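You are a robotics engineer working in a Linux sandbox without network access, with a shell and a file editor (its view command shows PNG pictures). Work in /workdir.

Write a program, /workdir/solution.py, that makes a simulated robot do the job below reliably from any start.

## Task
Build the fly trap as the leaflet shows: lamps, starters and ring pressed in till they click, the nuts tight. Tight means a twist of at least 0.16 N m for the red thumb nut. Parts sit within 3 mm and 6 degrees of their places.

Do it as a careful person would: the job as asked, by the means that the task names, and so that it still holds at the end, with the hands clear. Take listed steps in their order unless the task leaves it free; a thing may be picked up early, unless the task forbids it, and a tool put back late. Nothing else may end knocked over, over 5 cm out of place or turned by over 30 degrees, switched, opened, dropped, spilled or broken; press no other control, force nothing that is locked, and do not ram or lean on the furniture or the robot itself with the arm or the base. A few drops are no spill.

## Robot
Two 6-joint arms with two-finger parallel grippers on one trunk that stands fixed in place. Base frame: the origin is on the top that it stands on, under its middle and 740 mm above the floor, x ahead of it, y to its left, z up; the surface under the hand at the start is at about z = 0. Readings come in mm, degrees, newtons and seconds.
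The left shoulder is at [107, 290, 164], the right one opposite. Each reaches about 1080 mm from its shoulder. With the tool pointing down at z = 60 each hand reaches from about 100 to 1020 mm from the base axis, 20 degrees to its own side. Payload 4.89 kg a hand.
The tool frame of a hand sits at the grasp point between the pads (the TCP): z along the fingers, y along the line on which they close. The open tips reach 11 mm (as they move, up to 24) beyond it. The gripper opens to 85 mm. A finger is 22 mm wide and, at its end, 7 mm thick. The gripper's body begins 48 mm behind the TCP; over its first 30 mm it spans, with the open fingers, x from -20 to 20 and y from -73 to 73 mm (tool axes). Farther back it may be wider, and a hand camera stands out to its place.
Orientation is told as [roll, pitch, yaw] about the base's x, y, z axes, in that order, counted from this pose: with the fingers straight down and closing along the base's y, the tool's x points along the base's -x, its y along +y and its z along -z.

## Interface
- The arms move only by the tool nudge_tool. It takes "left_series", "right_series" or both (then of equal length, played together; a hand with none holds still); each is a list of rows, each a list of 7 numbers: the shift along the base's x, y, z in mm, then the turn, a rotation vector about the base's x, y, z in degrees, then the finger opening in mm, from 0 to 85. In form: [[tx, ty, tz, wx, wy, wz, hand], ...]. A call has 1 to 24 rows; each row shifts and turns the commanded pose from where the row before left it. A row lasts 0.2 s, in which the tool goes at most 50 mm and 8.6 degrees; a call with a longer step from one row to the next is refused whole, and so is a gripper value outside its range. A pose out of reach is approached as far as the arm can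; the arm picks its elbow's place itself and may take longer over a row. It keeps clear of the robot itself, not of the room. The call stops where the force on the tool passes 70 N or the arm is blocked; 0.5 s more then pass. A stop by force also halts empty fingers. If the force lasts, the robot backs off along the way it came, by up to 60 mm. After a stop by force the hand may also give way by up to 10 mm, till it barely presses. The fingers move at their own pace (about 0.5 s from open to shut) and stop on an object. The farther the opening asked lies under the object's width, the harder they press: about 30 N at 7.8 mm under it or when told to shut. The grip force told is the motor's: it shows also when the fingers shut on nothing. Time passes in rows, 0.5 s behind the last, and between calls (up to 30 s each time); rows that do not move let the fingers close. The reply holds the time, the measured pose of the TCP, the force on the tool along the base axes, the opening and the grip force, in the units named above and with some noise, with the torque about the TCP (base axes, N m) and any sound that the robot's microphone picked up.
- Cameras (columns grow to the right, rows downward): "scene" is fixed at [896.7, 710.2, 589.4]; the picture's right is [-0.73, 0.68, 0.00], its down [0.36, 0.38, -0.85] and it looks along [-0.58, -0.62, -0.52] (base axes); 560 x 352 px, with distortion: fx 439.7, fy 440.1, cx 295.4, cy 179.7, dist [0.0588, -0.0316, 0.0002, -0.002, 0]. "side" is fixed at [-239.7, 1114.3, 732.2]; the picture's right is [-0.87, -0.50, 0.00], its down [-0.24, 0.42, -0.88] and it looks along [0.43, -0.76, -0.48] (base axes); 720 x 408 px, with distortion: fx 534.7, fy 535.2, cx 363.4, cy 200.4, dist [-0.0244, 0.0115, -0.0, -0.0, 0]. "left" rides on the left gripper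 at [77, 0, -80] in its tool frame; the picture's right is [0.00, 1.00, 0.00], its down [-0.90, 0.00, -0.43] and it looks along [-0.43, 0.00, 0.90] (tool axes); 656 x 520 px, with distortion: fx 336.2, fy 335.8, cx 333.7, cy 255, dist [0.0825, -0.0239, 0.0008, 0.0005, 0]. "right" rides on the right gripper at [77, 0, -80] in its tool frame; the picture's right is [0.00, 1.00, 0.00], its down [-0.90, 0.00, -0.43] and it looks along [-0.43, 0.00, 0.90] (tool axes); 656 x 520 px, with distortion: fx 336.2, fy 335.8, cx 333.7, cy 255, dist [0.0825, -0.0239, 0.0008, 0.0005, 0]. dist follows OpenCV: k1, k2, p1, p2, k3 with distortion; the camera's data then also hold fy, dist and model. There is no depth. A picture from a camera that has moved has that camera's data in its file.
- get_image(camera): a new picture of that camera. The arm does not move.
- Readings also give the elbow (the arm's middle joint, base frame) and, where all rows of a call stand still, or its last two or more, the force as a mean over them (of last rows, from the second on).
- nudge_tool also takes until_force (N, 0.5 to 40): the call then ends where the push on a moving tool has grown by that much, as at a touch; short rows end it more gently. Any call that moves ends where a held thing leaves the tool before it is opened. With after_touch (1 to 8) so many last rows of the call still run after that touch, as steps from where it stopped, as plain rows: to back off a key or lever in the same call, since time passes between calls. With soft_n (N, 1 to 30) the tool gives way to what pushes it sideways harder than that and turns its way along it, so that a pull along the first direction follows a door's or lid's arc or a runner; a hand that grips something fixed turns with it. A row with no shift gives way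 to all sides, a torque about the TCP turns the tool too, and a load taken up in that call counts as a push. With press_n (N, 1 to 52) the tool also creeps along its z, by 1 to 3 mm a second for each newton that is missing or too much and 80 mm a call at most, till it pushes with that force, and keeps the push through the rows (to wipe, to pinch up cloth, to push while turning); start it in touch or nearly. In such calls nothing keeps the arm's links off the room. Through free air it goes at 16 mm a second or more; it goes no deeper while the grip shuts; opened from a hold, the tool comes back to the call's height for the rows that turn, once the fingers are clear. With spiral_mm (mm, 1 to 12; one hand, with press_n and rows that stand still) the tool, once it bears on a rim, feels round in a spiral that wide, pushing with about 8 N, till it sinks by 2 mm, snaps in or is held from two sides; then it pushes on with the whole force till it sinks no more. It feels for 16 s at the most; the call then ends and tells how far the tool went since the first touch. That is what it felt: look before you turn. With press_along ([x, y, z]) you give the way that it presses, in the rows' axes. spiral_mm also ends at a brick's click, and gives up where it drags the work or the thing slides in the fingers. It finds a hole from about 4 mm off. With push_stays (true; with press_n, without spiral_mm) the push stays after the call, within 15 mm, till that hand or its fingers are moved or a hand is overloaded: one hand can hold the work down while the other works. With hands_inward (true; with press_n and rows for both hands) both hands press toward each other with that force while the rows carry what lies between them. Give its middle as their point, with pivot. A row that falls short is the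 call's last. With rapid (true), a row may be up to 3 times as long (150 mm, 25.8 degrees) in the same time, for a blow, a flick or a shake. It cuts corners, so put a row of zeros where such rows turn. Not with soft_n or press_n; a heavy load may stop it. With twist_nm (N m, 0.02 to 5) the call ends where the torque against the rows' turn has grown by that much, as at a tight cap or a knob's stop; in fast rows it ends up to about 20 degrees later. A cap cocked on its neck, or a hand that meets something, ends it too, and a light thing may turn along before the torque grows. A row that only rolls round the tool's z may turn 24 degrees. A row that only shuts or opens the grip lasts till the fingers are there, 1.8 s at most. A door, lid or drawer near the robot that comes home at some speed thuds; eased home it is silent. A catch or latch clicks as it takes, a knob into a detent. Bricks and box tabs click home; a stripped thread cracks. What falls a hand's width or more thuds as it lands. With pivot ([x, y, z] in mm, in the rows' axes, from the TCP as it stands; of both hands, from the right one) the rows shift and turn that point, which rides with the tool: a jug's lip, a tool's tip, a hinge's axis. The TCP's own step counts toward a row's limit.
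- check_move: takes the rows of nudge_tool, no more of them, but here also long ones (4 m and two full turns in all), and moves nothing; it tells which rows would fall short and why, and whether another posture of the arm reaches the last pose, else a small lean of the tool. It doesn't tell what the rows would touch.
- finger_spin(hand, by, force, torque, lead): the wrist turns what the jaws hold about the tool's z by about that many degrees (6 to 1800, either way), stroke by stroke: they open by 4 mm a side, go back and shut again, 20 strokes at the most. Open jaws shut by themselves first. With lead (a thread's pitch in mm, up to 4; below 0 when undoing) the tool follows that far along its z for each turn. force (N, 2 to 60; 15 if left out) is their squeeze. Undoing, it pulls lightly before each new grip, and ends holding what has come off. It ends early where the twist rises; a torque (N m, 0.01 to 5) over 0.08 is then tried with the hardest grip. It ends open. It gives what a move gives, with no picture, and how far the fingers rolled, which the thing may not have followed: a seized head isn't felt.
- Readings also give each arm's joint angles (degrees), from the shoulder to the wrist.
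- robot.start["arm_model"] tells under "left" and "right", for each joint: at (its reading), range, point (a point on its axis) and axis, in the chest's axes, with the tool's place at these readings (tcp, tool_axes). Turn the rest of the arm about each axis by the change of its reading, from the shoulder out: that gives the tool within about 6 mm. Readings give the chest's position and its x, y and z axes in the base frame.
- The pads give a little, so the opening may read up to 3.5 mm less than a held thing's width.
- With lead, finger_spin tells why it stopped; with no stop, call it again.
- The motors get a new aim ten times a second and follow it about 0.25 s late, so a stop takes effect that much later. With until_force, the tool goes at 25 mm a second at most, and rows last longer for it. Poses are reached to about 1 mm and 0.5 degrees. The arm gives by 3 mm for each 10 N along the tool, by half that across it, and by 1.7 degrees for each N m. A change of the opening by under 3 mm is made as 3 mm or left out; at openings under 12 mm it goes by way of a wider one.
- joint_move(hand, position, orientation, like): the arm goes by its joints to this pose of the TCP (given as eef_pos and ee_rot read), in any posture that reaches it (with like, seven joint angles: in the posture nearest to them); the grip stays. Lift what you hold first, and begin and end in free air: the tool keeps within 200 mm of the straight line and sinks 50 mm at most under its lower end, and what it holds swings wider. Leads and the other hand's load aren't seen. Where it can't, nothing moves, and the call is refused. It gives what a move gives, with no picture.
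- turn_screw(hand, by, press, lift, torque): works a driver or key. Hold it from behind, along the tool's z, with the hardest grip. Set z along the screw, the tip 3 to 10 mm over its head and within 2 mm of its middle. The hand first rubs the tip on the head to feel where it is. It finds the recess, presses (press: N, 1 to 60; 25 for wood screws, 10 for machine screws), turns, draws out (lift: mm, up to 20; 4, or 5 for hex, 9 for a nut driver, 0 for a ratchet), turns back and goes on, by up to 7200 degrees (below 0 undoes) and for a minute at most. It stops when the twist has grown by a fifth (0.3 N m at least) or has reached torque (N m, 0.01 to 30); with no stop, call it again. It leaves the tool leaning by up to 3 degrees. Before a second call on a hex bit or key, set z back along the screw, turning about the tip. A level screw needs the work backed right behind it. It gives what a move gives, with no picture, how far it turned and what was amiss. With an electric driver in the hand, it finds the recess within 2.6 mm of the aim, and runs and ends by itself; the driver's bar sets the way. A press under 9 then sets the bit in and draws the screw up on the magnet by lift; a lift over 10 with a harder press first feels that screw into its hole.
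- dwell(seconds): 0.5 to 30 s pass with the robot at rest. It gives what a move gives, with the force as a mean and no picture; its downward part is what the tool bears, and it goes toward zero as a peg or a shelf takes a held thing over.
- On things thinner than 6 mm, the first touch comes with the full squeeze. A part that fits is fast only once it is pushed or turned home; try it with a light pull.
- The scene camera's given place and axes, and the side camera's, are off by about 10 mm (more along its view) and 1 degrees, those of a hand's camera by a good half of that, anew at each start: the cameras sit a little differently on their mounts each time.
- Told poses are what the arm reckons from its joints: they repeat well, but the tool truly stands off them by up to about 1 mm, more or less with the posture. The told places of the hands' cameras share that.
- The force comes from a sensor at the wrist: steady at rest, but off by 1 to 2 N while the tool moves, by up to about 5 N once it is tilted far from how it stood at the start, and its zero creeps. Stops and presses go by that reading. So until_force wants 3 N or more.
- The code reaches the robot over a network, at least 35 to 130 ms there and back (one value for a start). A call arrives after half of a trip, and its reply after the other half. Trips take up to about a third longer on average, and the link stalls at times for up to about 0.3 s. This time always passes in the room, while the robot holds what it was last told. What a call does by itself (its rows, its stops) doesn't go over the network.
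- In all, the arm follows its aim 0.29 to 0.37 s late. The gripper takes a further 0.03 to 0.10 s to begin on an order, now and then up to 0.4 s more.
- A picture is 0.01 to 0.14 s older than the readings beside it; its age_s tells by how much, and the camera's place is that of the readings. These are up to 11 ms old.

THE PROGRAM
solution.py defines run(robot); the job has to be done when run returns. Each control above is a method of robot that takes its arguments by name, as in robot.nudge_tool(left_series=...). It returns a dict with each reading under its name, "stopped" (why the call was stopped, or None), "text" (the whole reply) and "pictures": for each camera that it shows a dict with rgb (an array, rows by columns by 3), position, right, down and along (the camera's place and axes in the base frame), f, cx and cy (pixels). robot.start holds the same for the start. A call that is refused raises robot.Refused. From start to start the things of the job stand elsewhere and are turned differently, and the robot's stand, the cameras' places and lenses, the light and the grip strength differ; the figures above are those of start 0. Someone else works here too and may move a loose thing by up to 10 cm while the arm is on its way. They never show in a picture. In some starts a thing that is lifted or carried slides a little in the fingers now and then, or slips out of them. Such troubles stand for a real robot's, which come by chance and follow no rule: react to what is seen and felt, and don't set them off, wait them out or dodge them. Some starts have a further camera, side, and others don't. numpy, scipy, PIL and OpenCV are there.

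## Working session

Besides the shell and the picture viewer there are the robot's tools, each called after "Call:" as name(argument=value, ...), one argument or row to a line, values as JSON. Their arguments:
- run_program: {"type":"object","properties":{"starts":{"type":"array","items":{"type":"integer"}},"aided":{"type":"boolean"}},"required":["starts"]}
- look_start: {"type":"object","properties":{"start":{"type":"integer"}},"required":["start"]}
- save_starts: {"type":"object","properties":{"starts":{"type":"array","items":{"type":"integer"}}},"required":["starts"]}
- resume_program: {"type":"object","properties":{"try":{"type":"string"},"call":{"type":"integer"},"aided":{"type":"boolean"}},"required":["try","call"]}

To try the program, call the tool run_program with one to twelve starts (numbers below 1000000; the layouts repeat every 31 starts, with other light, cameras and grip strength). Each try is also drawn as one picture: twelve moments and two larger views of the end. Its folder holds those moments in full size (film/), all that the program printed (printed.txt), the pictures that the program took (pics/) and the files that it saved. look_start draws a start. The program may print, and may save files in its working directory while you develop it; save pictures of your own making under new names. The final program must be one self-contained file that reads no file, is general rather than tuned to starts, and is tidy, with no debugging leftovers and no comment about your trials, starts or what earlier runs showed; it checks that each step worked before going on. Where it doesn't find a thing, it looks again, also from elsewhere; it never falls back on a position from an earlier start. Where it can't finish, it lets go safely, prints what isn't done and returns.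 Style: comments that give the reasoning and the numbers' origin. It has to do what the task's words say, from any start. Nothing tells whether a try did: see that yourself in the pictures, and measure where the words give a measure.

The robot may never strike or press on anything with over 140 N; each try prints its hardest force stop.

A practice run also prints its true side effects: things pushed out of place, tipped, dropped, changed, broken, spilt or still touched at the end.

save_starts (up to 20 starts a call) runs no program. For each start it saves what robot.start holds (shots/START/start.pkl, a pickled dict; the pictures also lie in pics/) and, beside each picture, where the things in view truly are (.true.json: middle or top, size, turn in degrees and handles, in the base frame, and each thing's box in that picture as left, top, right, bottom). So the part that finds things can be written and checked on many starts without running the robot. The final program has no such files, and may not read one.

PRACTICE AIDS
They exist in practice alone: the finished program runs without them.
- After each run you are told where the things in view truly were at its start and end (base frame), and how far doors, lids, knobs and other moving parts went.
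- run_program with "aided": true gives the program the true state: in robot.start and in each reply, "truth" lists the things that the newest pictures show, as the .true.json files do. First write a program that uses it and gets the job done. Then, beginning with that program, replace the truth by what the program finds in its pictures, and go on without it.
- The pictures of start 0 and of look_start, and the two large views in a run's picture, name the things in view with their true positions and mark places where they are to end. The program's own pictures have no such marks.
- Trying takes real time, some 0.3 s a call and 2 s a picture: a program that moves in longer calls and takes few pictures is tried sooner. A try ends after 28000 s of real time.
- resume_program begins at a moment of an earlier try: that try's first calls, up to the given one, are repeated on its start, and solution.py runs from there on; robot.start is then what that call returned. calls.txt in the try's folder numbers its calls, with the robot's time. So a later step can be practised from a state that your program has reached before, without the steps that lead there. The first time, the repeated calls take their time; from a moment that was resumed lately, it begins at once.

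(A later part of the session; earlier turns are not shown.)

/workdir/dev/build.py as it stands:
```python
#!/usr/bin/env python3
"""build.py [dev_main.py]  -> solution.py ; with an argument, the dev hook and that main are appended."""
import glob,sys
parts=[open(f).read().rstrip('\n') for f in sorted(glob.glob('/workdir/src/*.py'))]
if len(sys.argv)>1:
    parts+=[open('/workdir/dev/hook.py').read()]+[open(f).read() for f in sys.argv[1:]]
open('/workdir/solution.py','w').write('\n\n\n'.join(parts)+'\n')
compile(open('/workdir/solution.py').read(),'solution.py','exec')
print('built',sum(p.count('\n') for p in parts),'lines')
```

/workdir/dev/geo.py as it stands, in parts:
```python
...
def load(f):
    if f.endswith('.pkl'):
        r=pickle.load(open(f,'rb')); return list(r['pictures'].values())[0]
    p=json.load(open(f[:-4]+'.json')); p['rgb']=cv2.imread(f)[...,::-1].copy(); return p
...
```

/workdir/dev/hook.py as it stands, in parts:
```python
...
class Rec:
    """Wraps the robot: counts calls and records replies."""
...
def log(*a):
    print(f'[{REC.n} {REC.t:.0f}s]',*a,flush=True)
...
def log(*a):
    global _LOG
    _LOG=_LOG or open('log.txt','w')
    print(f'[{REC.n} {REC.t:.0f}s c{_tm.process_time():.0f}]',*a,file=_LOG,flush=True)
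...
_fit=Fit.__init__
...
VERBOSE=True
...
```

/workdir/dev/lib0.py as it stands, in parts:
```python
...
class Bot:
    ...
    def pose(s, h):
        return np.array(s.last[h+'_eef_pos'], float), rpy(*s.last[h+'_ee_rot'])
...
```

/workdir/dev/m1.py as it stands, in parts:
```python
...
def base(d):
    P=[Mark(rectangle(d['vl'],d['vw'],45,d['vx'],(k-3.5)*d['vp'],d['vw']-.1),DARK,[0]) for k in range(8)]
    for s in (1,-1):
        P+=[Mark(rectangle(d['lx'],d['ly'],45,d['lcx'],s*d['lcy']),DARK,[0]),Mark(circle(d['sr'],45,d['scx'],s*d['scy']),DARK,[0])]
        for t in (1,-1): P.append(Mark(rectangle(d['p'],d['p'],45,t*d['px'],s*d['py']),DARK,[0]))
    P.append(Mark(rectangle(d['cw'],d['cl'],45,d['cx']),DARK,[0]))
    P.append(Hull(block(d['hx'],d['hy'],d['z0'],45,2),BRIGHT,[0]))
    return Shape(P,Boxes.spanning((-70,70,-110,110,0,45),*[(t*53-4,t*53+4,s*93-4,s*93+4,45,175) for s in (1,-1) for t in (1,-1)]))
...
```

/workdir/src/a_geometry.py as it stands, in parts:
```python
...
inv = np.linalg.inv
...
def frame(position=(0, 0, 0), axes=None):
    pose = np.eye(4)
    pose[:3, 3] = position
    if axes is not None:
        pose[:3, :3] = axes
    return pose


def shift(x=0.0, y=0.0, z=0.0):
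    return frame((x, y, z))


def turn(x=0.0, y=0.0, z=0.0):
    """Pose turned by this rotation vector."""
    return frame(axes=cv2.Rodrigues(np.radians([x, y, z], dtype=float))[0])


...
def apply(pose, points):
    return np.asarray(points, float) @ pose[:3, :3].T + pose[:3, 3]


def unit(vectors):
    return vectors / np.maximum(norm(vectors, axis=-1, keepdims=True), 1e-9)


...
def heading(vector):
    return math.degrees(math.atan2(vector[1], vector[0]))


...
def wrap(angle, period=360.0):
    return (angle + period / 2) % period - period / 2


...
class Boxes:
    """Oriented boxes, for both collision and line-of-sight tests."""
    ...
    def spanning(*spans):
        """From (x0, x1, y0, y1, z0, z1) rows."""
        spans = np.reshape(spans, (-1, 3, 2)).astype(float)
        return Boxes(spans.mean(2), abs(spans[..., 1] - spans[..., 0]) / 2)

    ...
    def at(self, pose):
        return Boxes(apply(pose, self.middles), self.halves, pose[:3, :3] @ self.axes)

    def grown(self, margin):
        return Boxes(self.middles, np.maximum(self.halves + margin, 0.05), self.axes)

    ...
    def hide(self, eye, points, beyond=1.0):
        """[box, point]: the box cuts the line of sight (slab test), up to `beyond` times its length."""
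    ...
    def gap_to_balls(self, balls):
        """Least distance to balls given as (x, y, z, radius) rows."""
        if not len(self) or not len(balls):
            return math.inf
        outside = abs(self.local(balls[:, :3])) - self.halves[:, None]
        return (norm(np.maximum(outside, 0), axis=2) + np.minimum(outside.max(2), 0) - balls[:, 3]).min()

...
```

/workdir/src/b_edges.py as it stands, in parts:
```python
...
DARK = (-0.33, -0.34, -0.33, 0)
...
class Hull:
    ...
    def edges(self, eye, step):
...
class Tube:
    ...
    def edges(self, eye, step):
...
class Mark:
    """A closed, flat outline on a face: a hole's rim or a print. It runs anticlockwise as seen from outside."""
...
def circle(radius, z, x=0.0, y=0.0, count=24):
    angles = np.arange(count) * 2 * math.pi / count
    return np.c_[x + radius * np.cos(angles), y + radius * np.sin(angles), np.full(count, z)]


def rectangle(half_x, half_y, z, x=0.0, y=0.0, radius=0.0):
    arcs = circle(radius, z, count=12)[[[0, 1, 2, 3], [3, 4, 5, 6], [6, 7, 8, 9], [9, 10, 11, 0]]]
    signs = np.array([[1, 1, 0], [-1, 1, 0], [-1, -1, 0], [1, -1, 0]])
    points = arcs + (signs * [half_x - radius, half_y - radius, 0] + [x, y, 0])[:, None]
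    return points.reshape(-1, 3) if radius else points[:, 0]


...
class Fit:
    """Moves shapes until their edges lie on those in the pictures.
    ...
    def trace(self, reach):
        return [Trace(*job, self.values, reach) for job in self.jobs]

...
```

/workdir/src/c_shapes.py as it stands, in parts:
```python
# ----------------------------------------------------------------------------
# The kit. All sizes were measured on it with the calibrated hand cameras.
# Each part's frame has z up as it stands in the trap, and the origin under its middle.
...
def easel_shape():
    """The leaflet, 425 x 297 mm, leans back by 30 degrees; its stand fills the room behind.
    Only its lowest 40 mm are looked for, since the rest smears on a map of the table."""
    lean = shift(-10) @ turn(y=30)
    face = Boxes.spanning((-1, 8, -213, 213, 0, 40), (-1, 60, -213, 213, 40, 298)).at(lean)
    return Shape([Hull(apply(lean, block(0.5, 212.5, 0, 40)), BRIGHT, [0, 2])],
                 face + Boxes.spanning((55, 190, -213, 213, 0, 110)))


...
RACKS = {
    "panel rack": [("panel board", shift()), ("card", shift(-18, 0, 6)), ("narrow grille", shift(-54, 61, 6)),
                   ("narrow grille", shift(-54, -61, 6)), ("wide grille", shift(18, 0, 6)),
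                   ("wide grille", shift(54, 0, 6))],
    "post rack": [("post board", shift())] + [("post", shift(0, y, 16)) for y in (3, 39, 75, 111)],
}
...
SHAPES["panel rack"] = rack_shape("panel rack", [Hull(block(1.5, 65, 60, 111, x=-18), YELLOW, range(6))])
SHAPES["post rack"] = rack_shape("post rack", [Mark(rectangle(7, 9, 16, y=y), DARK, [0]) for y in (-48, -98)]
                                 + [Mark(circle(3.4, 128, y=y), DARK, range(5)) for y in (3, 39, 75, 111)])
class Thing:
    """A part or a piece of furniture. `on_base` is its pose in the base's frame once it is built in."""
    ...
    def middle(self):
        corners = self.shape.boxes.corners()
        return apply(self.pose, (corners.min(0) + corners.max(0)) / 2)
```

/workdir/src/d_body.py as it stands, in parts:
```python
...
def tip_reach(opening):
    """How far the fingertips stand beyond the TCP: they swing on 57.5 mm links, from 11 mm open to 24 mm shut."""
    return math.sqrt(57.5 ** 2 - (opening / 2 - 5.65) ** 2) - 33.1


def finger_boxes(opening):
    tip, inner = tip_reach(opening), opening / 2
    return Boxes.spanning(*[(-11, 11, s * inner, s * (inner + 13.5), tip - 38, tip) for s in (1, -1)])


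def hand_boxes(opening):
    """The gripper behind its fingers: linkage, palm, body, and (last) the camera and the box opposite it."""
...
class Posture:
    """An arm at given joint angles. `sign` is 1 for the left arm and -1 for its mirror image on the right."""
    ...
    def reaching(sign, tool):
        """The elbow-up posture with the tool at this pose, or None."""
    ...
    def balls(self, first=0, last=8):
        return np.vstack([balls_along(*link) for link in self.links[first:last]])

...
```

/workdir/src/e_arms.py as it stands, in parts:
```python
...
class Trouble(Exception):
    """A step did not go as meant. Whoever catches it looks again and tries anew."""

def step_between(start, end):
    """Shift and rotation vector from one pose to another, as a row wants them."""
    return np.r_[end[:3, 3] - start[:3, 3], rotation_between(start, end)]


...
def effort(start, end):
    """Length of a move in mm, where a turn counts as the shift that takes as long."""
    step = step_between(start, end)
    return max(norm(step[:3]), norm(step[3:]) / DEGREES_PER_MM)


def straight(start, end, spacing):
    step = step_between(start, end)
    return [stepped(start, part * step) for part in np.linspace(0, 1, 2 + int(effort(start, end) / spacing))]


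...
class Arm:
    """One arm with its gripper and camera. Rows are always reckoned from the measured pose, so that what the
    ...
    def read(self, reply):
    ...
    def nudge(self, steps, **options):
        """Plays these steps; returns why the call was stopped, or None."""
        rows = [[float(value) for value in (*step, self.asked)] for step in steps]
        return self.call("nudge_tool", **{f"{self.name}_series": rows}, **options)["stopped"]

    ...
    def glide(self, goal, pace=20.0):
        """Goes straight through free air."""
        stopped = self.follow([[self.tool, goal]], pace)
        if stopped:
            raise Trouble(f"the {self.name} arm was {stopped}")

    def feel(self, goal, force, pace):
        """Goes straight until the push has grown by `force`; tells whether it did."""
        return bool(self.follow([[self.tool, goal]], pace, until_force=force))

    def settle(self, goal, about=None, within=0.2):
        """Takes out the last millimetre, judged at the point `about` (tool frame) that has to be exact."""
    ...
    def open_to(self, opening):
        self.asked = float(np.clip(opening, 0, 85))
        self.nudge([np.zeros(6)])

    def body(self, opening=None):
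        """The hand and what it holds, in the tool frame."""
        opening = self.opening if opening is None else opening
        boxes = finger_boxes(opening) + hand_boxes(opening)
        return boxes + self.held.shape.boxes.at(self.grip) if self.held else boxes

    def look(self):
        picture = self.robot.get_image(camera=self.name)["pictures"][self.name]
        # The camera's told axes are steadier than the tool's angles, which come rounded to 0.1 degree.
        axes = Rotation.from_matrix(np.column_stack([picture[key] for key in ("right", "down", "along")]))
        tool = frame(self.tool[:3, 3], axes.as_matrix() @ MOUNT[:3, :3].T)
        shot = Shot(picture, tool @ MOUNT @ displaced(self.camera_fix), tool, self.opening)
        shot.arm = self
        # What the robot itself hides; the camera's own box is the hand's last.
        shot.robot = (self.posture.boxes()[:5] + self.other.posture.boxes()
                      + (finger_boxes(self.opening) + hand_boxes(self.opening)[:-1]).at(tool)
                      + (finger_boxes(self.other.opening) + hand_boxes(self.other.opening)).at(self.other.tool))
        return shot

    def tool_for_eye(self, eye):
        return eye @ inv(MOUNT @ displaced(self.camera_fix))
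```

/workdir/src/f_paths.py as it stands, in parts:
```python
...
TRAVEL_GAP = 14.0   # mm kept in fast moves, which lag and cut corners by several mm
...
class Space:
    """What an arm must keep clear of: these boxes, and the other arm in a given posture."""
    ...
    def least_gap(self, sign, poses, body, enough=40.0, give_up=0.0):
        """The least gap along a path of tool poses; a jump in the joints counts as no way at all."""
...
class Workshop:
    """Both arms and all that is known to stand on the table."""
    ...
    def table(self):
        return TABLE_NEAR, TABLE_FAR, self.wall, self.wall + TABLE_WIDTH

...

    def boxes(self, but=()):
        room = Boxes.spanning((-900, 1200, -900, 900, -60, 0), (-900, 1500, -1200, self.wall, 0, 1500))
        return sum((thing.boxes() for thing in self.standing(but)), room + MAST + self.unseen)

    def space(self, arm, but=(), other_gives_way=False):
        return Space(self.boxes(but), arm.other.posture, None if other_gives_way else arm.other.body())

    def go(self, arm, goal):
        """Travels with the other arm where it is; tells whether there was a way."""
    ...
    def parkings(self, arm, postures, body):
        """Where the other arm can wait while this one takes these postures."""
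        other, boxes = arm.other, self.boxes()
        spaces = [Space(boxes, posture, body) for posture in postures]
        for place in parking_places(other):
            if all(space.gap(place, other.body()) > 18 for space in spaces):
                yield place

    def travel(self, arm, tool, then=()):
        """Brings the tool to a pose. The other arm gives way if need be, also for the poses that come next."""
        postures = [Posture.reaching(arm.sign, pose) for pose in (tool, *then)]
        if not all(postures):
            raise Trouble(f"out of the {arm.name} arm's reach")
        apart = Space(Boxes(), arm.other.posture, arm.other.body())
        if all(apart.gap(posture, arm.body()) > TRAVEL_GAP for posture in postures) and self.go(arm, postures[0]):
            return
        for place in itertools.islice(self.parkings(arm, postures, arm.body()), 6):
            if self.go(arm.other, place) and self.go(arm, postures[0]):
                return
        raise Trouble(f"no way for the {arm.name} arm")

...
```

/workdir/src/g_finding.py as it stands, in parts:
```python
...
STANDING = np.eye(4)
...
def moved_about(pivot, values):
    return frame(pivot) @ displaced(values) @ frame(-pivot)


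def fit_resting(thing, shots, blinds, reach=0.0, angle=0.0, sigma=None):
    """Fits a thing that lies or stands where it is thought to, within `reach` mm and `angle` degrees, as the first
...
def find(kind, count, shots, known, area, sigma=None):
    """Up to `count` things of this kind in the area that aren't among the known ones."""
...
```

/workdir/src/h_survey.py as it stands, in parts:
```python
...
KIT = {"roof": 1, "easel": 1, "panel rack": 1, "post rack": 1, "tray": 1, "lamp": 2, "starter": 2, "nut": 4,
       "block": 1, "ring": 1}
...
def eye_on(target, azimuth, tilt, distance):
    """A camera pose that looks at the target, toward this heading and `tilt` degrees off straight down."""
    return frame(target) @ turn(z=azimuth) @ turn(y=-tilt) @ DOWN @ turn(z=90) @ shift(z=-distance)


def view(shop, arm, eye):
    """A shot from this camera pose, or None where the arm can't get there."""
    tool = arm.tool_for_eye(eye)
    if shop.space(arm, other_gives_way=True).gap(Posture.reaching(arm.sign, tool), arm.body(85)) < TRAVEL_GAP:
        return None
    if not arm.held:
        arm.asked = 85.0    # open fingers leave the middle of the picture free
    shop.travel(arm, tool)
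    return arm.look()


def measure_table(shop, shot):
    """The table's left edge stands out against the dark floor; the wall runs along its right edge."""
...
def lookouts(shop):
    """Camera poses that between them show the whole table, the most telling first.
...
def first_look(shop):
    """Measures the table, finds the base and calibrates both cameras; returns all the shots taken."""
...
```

View /workdir/tmp/a.png

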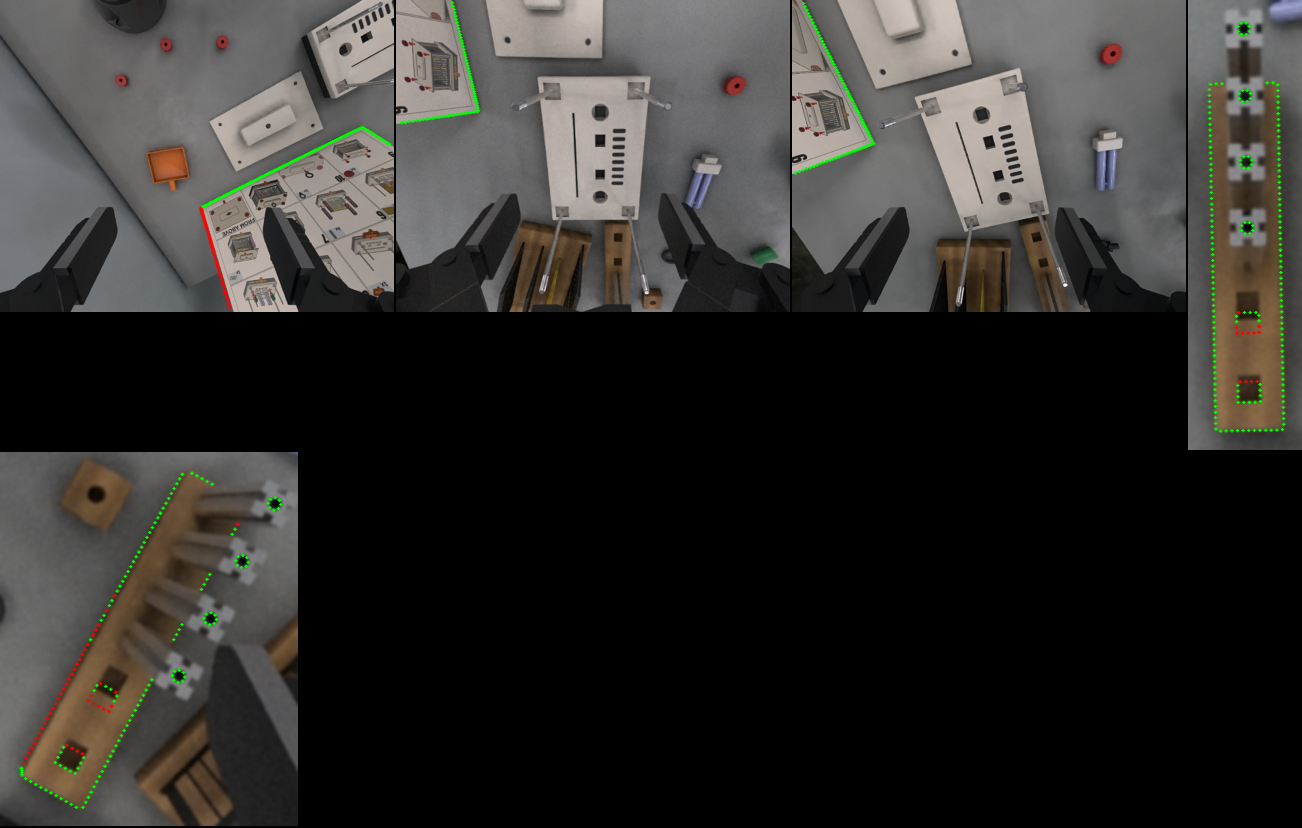

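```bash
cd /workdir; python - <<'E'
s=open('src/c_shapes.py').read()
s=s.replace("Mark(rectangle(7, 9, 16, y=y), DARK, [0]) for y in (-48, -98)","Mark(rectangle(8, 9, 16, y=y), DARK, [0]) for y in (-35, -95)")
s=s.replace("(3, 39, 75, 111)","(2, 38, 74, 110)").replace("lean = shift(-10) @ turn(y=30)","lean = shift(-11, 0, 5) @ turn(y=30)")
s=s.replace("Boxes.spanning((-1, 8, -213, 213, 0, 40),","Boxes.spanning((-1, 8, -213, 213, -5, 40),")
open('src/c_shapes.py','w').write(s)
s=open('src/e_arms.py').read()
s=s.replace('''    def look(self):
        picture''','''    def look(self):
        self.nudge(np.zeros((2, 6)))    # after a move the arm creeps on for most of a second
        picture''')
open('src/e_arms.py','w').write(s)
s=open('src/f_paths.py').read()
s=s.replace('''    def boxes(self, but=()):
        room = Boxes.spanning((-900, 1200, -900, 900, -60, 0),''','''    def boxes(self, but=(), top=0.0):
        room = Boxes.spanning((-900, 1200, -900, 900, -60, top),''')
s=s.replace('''    def space(self, arm, but=(), other_gives_way=False):
        return Space(self.boxes(but), arm.other.posture''','''    def blinds(self, but=()):
        return sum((thing.boxes() for thing in self.things if thing not in but), Boxes())

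    def space(self, arm, but=(), other_gives_way=False, top=0.0):
        return Space(self.boxes(but, top), arm.other.posture''')
open('src/f_paths.py','w').write(s)
s=open('src/h_survey.py').read()
s=s.replace('''    shop.travel(arm, tool)
    return arm.look()''','''    try:
        shop.travel(arm, tool)
    except NoWay:
        return None
    return arm.look()''')
s+='''

def survey(shop):
    """Finds everything on the table, taking further views for as long as something is missing."""
    shots = first_look(shop)
    missing = dict(KIT)
    for count, (arm, eye) in enumerate(lookouts(shop)):
        shot = view(shop, arm, eye)
        shots += [shot] * bool(shot)
        if count == 0 or not shot:
            continue
        for kind in KIT:
            if missing[kind]:
                found = find(kind, missing[kind], shots, shop.things, shop.table())
                missing[kind] -= len(found)
                for thing in found:
                    shop.things += [Thing(part, thing.pose @ pose) for part, pose in RACKS.get(kind, [(kind, STANDING)])]
        if not any(missing.values()):
            break
    if any(missing[kind] for kind in ("easel", *RACKS)):
        raise Trouble("the racks and the leaflet were not all found, so the arms can't be moved safely")
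    shop.unseen = Boxes()
'''
open('src/h_survey.py','w').write(s)
s=open('src/e_arms.py').read()
s=s.replace('''def step_between''','''class NoWay(Trouble):
    """An arm can't get to where it should be; nothing was touched."""


def step_between''',1)
open('src/e_arms.py','w').write(s)
s=open('src/f_paths.py').read()
s=s.replace('raise Trouble(f"out of the','raise NoWay(f"out of the').replace('raise Trouble(f"no way','raise NoWay(f"no way')
open('src/f_paths.py','w').write(s)
E
cat > src/i_holds.py <<'E'
# ----------------------------------------------------------------------------
# Ways to hold the parts
# ----------------------------------------------------------------------------
class Hold:
    """The pads pinch `width` mm at the point `at` of a part, closing along `across` and coming from `coming`.
    The fingertips go `depth` mm past that point. `pose` is the tool's pose in the part's frame."""

    def __init__(self, at, coming, across, width, depth, play=7.0, cost=0.0):
        self.at, self.width, self.depth, self.cost = np.array(at, float), width, depth, cost
        self.opening = min(85.0, max(13.0, width + 2 * play))    # under 12 mm the fingers swing wide first
        ahead, across = -unit(np.array(coming, float)), unit(np.array(across, float))
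        axes = np.column_stack([np.cross(across, ahead), across, ahead])
        self.pose = frame(self.at, axes) @ shift(z=depth - tip_reach(width))


def holds_around(at, upward, across, width, depth, leans, cost=0.0, plays=(7.0, 3.0), room=None):
    """Holds from `upward`, leaning about the closing line by each angle, with the camera on either side.
    Where the table lies `room` mm under the pinch, the tips stay 2 mm above it."""
    holds = []
    for lean, side, play in itertools.product(leans, (1, -1), plays):
        coming = apply(turn(*(lean * np.array(across, float))), upward)
        # A leaning finger dips its corner, 8 mm off its middle, lower than its tip.
        reach = depth if room is None else min(depth, (room - 2 - 8 * abs(math.sin(math.radians(lean))))
                                               / math.cos(math.radians(lean)))
        holds.append(Hold(at, coming, side * np.array(across), width, reach, play,
                          cost + abs(lean) / 12 + (play < plays[0]) * 2.5))
    return holds


LEANS = (0, -12, 12, -25, 25, -38, 38)


def holds_from_above(kind):
    """Holds on a part that stands as it will in the trap."""
    if kind == "tray":
        return holds_around((-54.5, 0, 11), Z, Y, 14, 8, (-10, 0, -22, -35), room=11)
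    if kind == "roof":
        return holds_around((0, 0, 15), Z, X, 44, 8, LEANS[:5], room=11)
    if kind == "card":
        return holds_around((0, 0, 93), Z, X, 3, 13, (0, -12, 12), plays=(6.0,))
    if kind.endswith("grille"):
        return holds_around((0, 0, 99), Z, X, 4, 13, (0, -12, 12), plays=(6.0,))
    if kind == "post":
        return [hold for across in (X, Y) for hold in holds_around((0, 0, 97), Z, across, 20, 15, (0, -12, 12))]
    if kind == "lamp":
        return holds_around((0, 0, 78), Z, X, 12, 18, (0,))
    if kind == "ring":
        return holds_around((0, 0, 34), Z, X, 6.6, 13, (0,))
    if kind == "starter":
        return holds_around((0, 0, 27), Z, X, 21, 10, (0,))
    return [hold for angle in range(0, 180, 30)
            for hold in holds_around((0, 0, 8), Z, apply(turn(z=angle), X), 23.5, 6, LEANS, room=8)]


# Where the first hand takes a part that lies on its side, leaving its top end free: (height on the axis, width).
LOW_PINCHES = {"lamp": [(18.5, 36), (40, 26.8)], "starter": [(3, 21)], "ring": [(2, 10)], "post": [(40, 20)],
               "nut": [(7.5, 23.5)]}


def is_upright(thing):
    return thing.pose[2, 2] > 0.95


def holds_from_the_side(thing, pinches):
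    """Holds on a part that lies on its side, from whichever side is up."""
    upward = thing.pose[2, :3] * [1, 1, 0]
    if thing.kind in ("lamp", "ring"):
        upward = X * np.sign(upward[0])
    across = unit(np.cross(Z, upward))
    return [hold for rank, (height, width) in enumerate(pinches)
            for hold in holds_around((0, 0, height), thing.pose[2, :3], across, width, 9, LEANS, cost=rank,
                                     room=apply(thing.pose, (0, 0, height))[2])]


def turned_alike(kind):
    """The turns about its own axis that leave a part the same."""
    step = {"tray": 360, "post": 90, "nut": 30, "starter": 30}.get(kind, 180)
    return [turn(z=angle) for angle in range(0, 360, step)]
E
cat > src/j_picking.py <<'E'
# ----------------------------------------------------------------------------
# Picking up, and passing from hand to hand
# ----------------------------------------------------------------------------
STAND_OFF = 60.0    # mm back from a grasp, where the hand takes its last look


def empty_hand(opening):
    return finger_boxes(opening) + hand_boxes(opening)


def backed(tool, distance):
    return tool @ shift(z=-distance)


def plan_pick(shop, thing, holds, suits):
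    """The cheapest (arm, hold) that is free to take the thing and `suits` what follows, or None."""
    options = []
    for arm in shop.arms:
        # The holds themselves keep the tips off the table, so it is lowered out of the reckoning here.
        space = shop.space(arm, [thing], other_gives_way=True, top=-5.0)
        for hold in holds:
            tool = thing.pose @ hold.pose
            posture = Posture.reaching(arm.sign, tool)
            gap = space.gap(posture, empty_hand(hold.opening), 6)
            if gap > 1.0:
                stretch = abs(posture.joints[2] - 100) / 25 + max(0, abs(posture.joints[5]) - 110) / 20
                options.append((hold.cost + stretch + (6 - gap), len(options), arm, hold, space))
    for _, _, arm, hold, space in sorted(options):
        tool, hand = thing.pose @ hold.pose, empty_hand(hold.opening)
        way = straight(tool, backed(tool, STAND_OFF), 12) + straight(tool, shift(z=30) @ tool, 15)
        postures = [Posture.reaching(arm.sign, pose) for pose in way]
        if (all(space.gap(posture, hand, 2) > 1.0 for posture in postures)
                and any(shop.parkings(arm, postures[::2], hand)) and suits(arm, hold)):
            return arm, hold
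    return None


def look_again(shop, thing, shot):
    """Corrects a resting thing's pose from a close shot; tells whether it is still about there."""
    before = thing.pose
    fit = fit_resting(thing, [shot], shop.blinds([thing]), 5, 6)
    if fit.count >= 12 and fit.share > 0.5:
        return True
    thing.pose = before
    return False


def grasp(shop, arm, thing, hold):
    """From the stand-off pose: goes in, shuts the fingers, and checks that they stopped on the part."""
    tool = thing.pose @ hold.pose
    arm.glide(backed(tool, 28))
    arm.settle(backed(tool, 28), within=0.4)
    if arm.feel(tool, 6, 4) and effort(arm.tool, tool) > 3:
        arm.glide(backed(tool, STAND_OFF))
        raise Trouble(f"the fingers met something on their way to the {thing.kind}")
    arm.settle(tool, within=0.4)
    arm.open_to(0)
    # The pads give, so the opening reads up to 3.5 mm under the width.
    if not max(0.4, hold.width - 4.5) < arm.opening < hold.width + 2:
        arm.open_to(hold.opening)
        arm.glide(backed(tool, STAND_OFF))
        raise Trouble(f"the fingers did not close on the {thing.kind}")
    # Closing centres the part between the pads and squares it to them.
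    grip, meant = inv(arm.tool) @ thing.pose, inv(hold.pose)
    slip = (apply(grip, hold.at) - apply(meant, hold.at)) * [1, 0, 1]
    arm.held, arm.grip, arm.hold = thing, frame(slip) @ meant, hold


def pick(shop, thing, holds_for, suits):
    """Takes the thing up and returns the arm that has it."""
    for _ in range(4):
        plan = plan_pick(shop, thing, holds_for(thing), suits)
        if not plan:
            raise NoWay(f"no hand can get at the {thing.kind}")
        arm, hold = plan
        tool = thing.pose @ hold.pose
        arm.asked = hold.opening
        shop.travel(arm, backed(tool, STAND_OFF), then=[tool])
        if not look_again(shop, thing, arm.look()):
            raise Trouble(f"the {thing.kind} is not where it was")
        if effort(tool, thing.pose @ hold.pose) < 25:
            grasp(shop, arm, thing, hold)
            arm.glide(shift(z=30) @ arm.tool, 6)
            return arm
    raise Trouble(f"the {thing.kind} does not stay put")


def plan_handover(shop, giver, thing, grip, width):
    """(giver's tool, taker's hold) for a meeting in mid-air with both hands leaning in like a V, or None."""
    taker, boxes = giver.other, shop.boxes([thing])
    giving = empty_hand(width + 14)
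    best, best_gap = None, 2.5
    for hold in holds_from_above(thing.kind)[::2]:
        if thing.kind == "starter":    # round, so the taker's fingers can always cross the giver's
            hold = Hold(hold.at, Z, np.cross(inv(grip)[:3, 1], Z) * hold.pose[0, 1], hold.width, hold.depth)
        relative = grip @ hold.pose
        taking = empty_hand(hold.opening)
        apart = taking.at(relative).gap(giving, 12)
        if apart <= best_gap:
            continue
        # The V's frame: z halves the angle between the hands, y points from the right one to the left.
        up = -unit(Z + relative[:3, 2])
        side = giver.sign * unit(relative[:3, 2] - Z)
        vee = frame(apply(grip, hold.at), np.column_stack([np.cross(side, up), side, up]))
        for (x, z), yaw, roll, pitch in itertools.product(((300, 270), (400, 300), (230, 250)), (0, 25, -25),
                                                          (0, 15, -15), (0, 25, -25)):
            tool = shift(x, 0, z) @ turn(z=yaw) @ turn(x=roll) @ turn(y=pitch) @ inv(vee)
            given = Posture.reaching(giver.sign, tool)
            way = straight(tool @ relative, backed(tool @ relative, STAND_OFF), 30)
            taken = Posture.reaching(taker.sign, way[0])
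            if not (given and taken and Posture.reaching(giver.sign, backed(tool, STAND_OFF))):
                continue
            if (Space(boxes, taken).gap(given, giving) > 15
                    and Space(boxes, given, Boxes()).least_gap(taker.sign, way, taking) > 15
                    and giving.at(tool).gap_to_balls(taken.balls()) > 15):
                best, best_gap = (tool, hold), apart
                break
    return best


def fit_held(arm, shots, blinds, reach, angle):
    """Fits the part in the fingers. The pads fix it across their faces; along them it may have slid or turned."""
    grip, pinch = arm.grip, apply(arm.grip, arm.hold.at)
    jobs = [(shot, arm.held.shape, lambda v, seen=inv(shot.eye) @ arm.tool: seen @ moved_about(pinch, v) @ grip,
             (shot.robot.grown(1.0) + blinds).at(inv(shot.eye))) for shot in shots]
    fit = Fit(jobs, (reach + 3, 1.0, reach + 3, 1.0, angle + 3, 2.0),
              {0: (reach, reach / 8), 2: (reach, reach / 8), 4: (angle, angle / 6)})
    fit.grip = moved_about(pinch, fit.values) @ grip
    return fit


def hand_over(shop, giver):
    """The other hand takes the part by its top end; returns that arm."""
    thing, taker = giver.held, giver.other
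    plan = plan_handover(shop, giver, thing, giver.grip, giver.hold.width)
    if not plan:
        raise NoWay(f"the hands can't meet to pass the {thing.kind}")
    tool, hold = plan
    shop.travel(giver, tool)
    taker.asked = hold.opening
    if not shop.go(taker, Posture.reaching(taker.sign, backed(thing.pose @ hold.pose, 40))):
        raise NoWay(f"no way to the {thing.kind} in the other hand")
    # The two arms disagree by a millimetre or two, so the taker goes by its own eye.
    seen = Thing(thing.kind, thing.pose)
    fit = fit_resting(seen, [taker.look()], Boxes(), 4, 0, (3, 3, 3, 2, 2, 2))
    if fit.share < 0.4:
        raise Trouble(f"the {thing.kind} does not sit in the hand as it should")
    opening = giver.hold.opening
    giver.held, thing.pose = None, seen.pose
    grasp(shop, taker, thing, hold)
    giver.open_to(opening)
    giver.glide(backed(giver.tool, STAND_OFF), 12)
    return taker
E
cat > src/k_watching.py <<'E'
# ----------------------------------------------------------------------------
# Lining a held part up with its place. A hand's own camera judges depth poorly, so the idle arm looks on from
# the side. Each camera sees the part and the trap in one picture, which cancels the arms' own errors.
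# ----------------------------------------------------------------------------
def post_watcher(shop, arm, points, tools, along=None):
    """Brings the idle arm to where it sees these points from the side, clear of the working arm at all these
    tool poses. It looks along the fingers' closing line if it can. Tells whether it got there."""
    watcher, target = arm.other, np.mean(points, axis=0)
    along = heading(arm.tool[:3, 1]) if along is None else along
    postures = [Posture.reaching(arm.sign, tool) for tool in tools]
    spaces = [Space(shop.boxes(), posture, arm.body(arm.hold.opening)) for posture in postures if posture]
    blinds = shop.blinds([arm.held]).grown(-0.5) + empty_hand(arm.opening).at(arm.tool) + arm.posture.boxes()
    options = []
    for azimuth, tilt, distance in itertools.product(range(0, 360, 15), (65, 55, 45, 35), (230, 280, 340, 420)):
        eye = eye_on(target, azimuth, tilt, distance)
        hidden = blinds.hide(eye[:3, 3], points).any(0).mean()
        cost = 8 * hidden + (abs(wrap(azimuth - along, 180)) / 35) ** 2 + (65 - tilt) / 20 + distance / 70
        options += [(cost + dip / 60, len(options), eye @ turn(x=dip)) for dip in (0, 18)]
    tries = 0
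    for _, _, eye in sorted(options, key=lambda option: option[:2]):
        posture = Posture.reaching(watcher.sign, watcher.tool_for_eye(eye))
        if all(space.gap(posture, empty_hand(85), 18) > TRAVEL_GAP for space in spaces):
            watcher.asked = 85.0
            if shop.go(watcher, posture):
                return True
            tries += 1
            if tries > 4:
                break
    return False


def fit_trap(shop, shot, anchor, reach=4.0):
    """The anchor's pose as this shot has it. Posts and roof, once built in, help to tie the base down."""
    marks = [anchor] + [thing for thing in shop.things if thing.kind in ("post", "roof") and thing.on_base is not None
                        and anchor is shop.base]
    pivot, seen = anchor.middle(), inv(shot.eye)
    jobs = [(shot, mark.shape, lambda v, pose=mark.pose: seen @ moved_about(pivot, v) @ pose,
             (shot.robot.grown(1.5) + shop.blinds([mark]).grown(-0.3)).at(seen)) for mark in marks]
    sweep = {0: (reach, reach / 8), 1: (reach, reach / 8), 5: (reach / 4, reach / 16)}
    fit = Fit(jobs, (reach, reach, 1.0, 0.2, 0.2, reach / 4), sweep)
    fit.moved = moved_about(pivot, fit.values)
    return fit


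def move_trap(shop, moved):
    for thing in shop.things:
        if thing is shop.base or thing.on_base is not None:
            thing.pose = moved @ thing.pose


def sight(shop, arm, watched, anchor):
    """Shots from the working hand and the watcher, brought into one frame by what both show of the trap."""
    shots = [arm.look()] + ([arm.other.look()] if watched else [])
    own = fit_trap(shop, shots[0], anchor)
    if own.share > 0.5 and own.count > 40:
        move_trap(shop, own.moved)
    for shot in shots[1:]:
        fit = fit_trap(shop, shot, anchor)
        if fit.share > 0.5:
            shot.eye, shot.robot = inv(fit.moved) @ shot.eye, shot.robot
    return shots


def line_up(shop, arm, place, watched, anchor):
    """Measures the part in the hand and moves it to `place` on the anchor, until a look finds little to correct."""
    for _ in range(4):
        shots = sight(shop, arm, watched, anchor)
        fit = fit_held(arm, shots, shop.blinds([arm.held]), 4, 4)
        if fit.share < 0.45:
            raise Trouble(f"the {arm.held.kind} does not sit in the hand as it should")
        arm.grip = fit.grip
        goal = anchor.pose @ place @ inv(arm.grip)
        off = effort(arm.tool, goal)
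        arm.settle(goal, arm.grip[:3, 3])
        if off < 3:
            return
E
cat >> dev/hook.py <<'E'
def save_state(shop,name):
    for a in shop.arms: a.robot=None
    _pk.dump((REC.n,shop),open(f'state_{name}.pkl','wb'),4) if False else None
    st=dict(n=REC.n,wall=shop.wall,things=[{k:v for k,v in t.__dict__.items() if k!='shape'} for t in shop.things],
            arms=[dict(fix=a.camera_fix,asked=a.asked,grip=a.grip,held=shop.things.index(a.held) if a.held else None,hold=getattr(a,'hold',None).__dict__ if a.held else None) for a in shop.arms])
    for a in shop.arms: a.robot=REC
    _pk.dump(st,open(f'state_{name}.pkl','wb')); log('STATE',name,REC.n)
def load_state(robot,path):
    global REC
    st=_pk.load(open('/workdir/runs/'+path,'rb')); REC=Rec(robot,st['n']); shop=Workshop(REC); shop.wall=st['wall']; shop.unseen=Boxes()
    for d in st['things']:
        t=Thing(d['kind'],d['pose']); t.__dict__.update(d); shop.things.append(t)
    shop.base=shop.things[0]
    for a,d in zip(shop.arms,st['arms']):
        a.camera_fix,a.asked,a.grip=d['fix'],d['asked'],d['grip']
        if d['held'] is not None: a.held=shop.things[d['held']]; a.hold=Hold.__new__(Hold); a.hold.__dict__.update(d['hold'])
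    return shop
def _overlay(fit):
    ims={}
    for t in fit.trace(2.0):
        s=t.shot; at,w=t.edges(1.3); k=id(s)
        if k not in ims: ims[k]=cv2.resize(np.clip(s.rgb**0.7*130,0,255).astype(np.uint8)[...,::-1],None,fx=1.5,fy=1.5,interpolation=cv2.INTER_CUBIC)
        for p,o,ww in zip(t.start,at,w):
            q=((p+0.5)*1.5-0.5)*8; cv2.circle(ims[k],(int(q[0]),int(q[1])),7,(0,255,0) if abs(o)<1 and ww>0.25 else (0,0,255),-1,cv2.LINE_AA,3)
    return np.hstack(list(ims.values()))
import sys as _sys
def _fit2(self,jobs,sigma,sweep=None,start=None):
    _fit(self,jobs,sigma,sweep,start)
    f=_sys._getframe(1); who=f.f_code.co_name; up=f.f_back.f_code.co_name
    if up=='find' or who=='calibrate' or not VERBOSE: return
    log('   ',who,'<',up,sorted({getattr(j[0],'n',0) for j in jobs}),np.array(self.shares),self.count,self.values[:6],'+-',self.doubt[:6])
    if self.count: cv2.imwrite(f'f{REC.n:04d}_{who}_{getattr(jobs[0][0],"n",0)}.jpg',_overlay(self))
Fit.__init__=_fit2
_call=Arm.call
_SKIP=('time','left_','right_','chest','left joints','right joints','head pan','stops so far')
def _call2(self,control,**kw):
    r=_call(self,control,**kw)
    extra=[l for l in r['text'].split('\n') if l and not l.startswith(_SKIP)]
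    if extra: log('  >',self.name,control,extra)
    return r
Arm.call=_call2
def rel(shop,arm):
    p=inv(shop.base.pose)@arm.tool@arm.grip
    return np.r_[p[:3,3],Rotation.from_matrix(p[:3,:3]).as_rotvec(degrees=True)]
def guarded(fn):
    def run(robot):
        try: fn(robot)
        except Exception: log(_tb.format_exc()); print(_tb.format_exc()[-600:])
    return run
E
cat > dev/x1.py <<'E'
def of(shop,kind): return [t for t in shop.things if t.kind==kind and t.on_base is None]
@guarded
def run(robot):
    global REC
    REC=Rec(robot); shop=Workshop(REC)
    survey(shop); save_state(shop,'survey')
    for t in shop.things: log(t.kind,t.middle(),round(heading(t.pose[:3,1])-90,1))
    B=shop.base.pose
    for az,tilt,d in ((0,62,200),(35,60,220)):
        s=view(shop,shop.right,eye_on(apply(B,(-70,0,18)),az,tilt,d)); log('front',s and s.n)
    tray=of(shop,'tray')[0]
    def suits(arm,hold):
        return shop.space(arm,[tray,shop.base],True).least_gap(arm.sign,[B@shift(x,0,9)@hold.pose for x in (-120,-80,-30)],empty_hand(hold.opening))>2
    arm=pick(shop,tray,lambda t:holds_from_above('tray'),suits); log('picked',arm.name,arm.opening,arm.force,arm.torque)
    place=shift(-120,0,8.5)
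    shop.travel(arm,B@place@inv(arm.grip))
    w=post_watcher(shop,arm,apply(B,[(-75,45,20),(-75,-45,20),(-150,45,20),(-150,-45,20)]),[arm.tool,B@shift(-30,0,9)@inv(arm.grip)]); log('watched',w)
    line_up(shop,arm,place,w,shop.base); log(rel(shop,arm))
    save_state(shop,'tray_hover')
E
python dev/build.py dev/x1.py
```

```text
built 1687 lines
```

Call:
run_program(
  starts=[0],
)

```text
start 0: the program ran to its end; ended at 129 s after 84 calls; force stops 0; side effects: ft drawer is still touched; picture: runs/009_start0/film.png
truly, at the start (base frame, mm): wide grille middle [483.0, 280.0, 59.0], turned -90.0 degrees; narrow grille middle [411.0, 341.0, 59.0], turned -90.0 degrees; wide grille middle [519.0, 280.0, 59.0], turned -90.0 degrees; narrow grille middle [411.0, 219.0, 59.0], turned -90.0 degrees; yellow trap card middle [447.0, 280.0, 59.0], turned -90.0 degrees; grooved post middle [347.0, 362.0, 72.0], turned -96.0 degrees; grooved post middle [343.0, 327.0, 72.0], turned -96.0 degrees; grooved post middle [340.0, 291.0, 72.0], turned -96.0 degrees; grooved post middle [336.0, 255.0, 72.0], turned -96.0 degrees; fly trap roof middle [438.0, -331.0, 12.0], turned -97.0 degrees; orange catch tray middle [183.0, -118.0, 10.0], turned -110.0 degrees; blue lamp middle [382.0, 473.0, 8.0], turned 118.0 degrees; lamp starter middle [241.0, 363.0, 11.0], turned -93.0 degrees; blue lamp middle [607.0, 285.0, 8.0], turned -172.0 degrees; lamp starter middle [535.0, 24.0, 11.0], turned 163.0 degrees; red thumb nut middle [229.0, -443.0, 8.0], turned -57.0 degrees
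truly, at the end (base frame, mm): wide grille middle [483.0, 280.0, 59.0], turned -90.0 degrees; narrow grille middle [411.0, 341.0, 59.0], turned -90.0 degrees; wide grille middle [519.0, 280.0, 59.0], turned -90.0 degrees; narrow grille middle [411.0, 219.0, 59.0], turned -90.0 degrees; yellow trap card middle [447.0, 280.0, 59.0], turned -90.0 degrees; grooved post middle [347.0, 362.0, 72.0], turned -96.0 degrees; grooved post middle [343.0, 327.0, 72.0], turned -96.0 degrees; grooved post middle [340.0, 291.0, 72.0], turned -96.0 degrees; grooved post middle [336.0, 255.0, 72.0], turned -96.0 degrees; fly trap roof middle [438.0, -331.0, 12.0], turned -97.0 degrees; orange catch tray middle [243.0, 0.0, 18.0], turned -90.0 degrees; blue lamp middle [382.0, 473.0, 8.0], turned 118.0 degrees; lamp starter middle [241.0, 363.0, 11.0], turned -93.0 degrees; blue lamp middle [607.0, 285.0, 8.0], turned -172.0 degrees; lamp starter middle [535.0, 24.0, 11.0], turned 163.0 degrees; red thumb nut middle [229.0, -443.0, 8.0], turned -57.0 degrees
```

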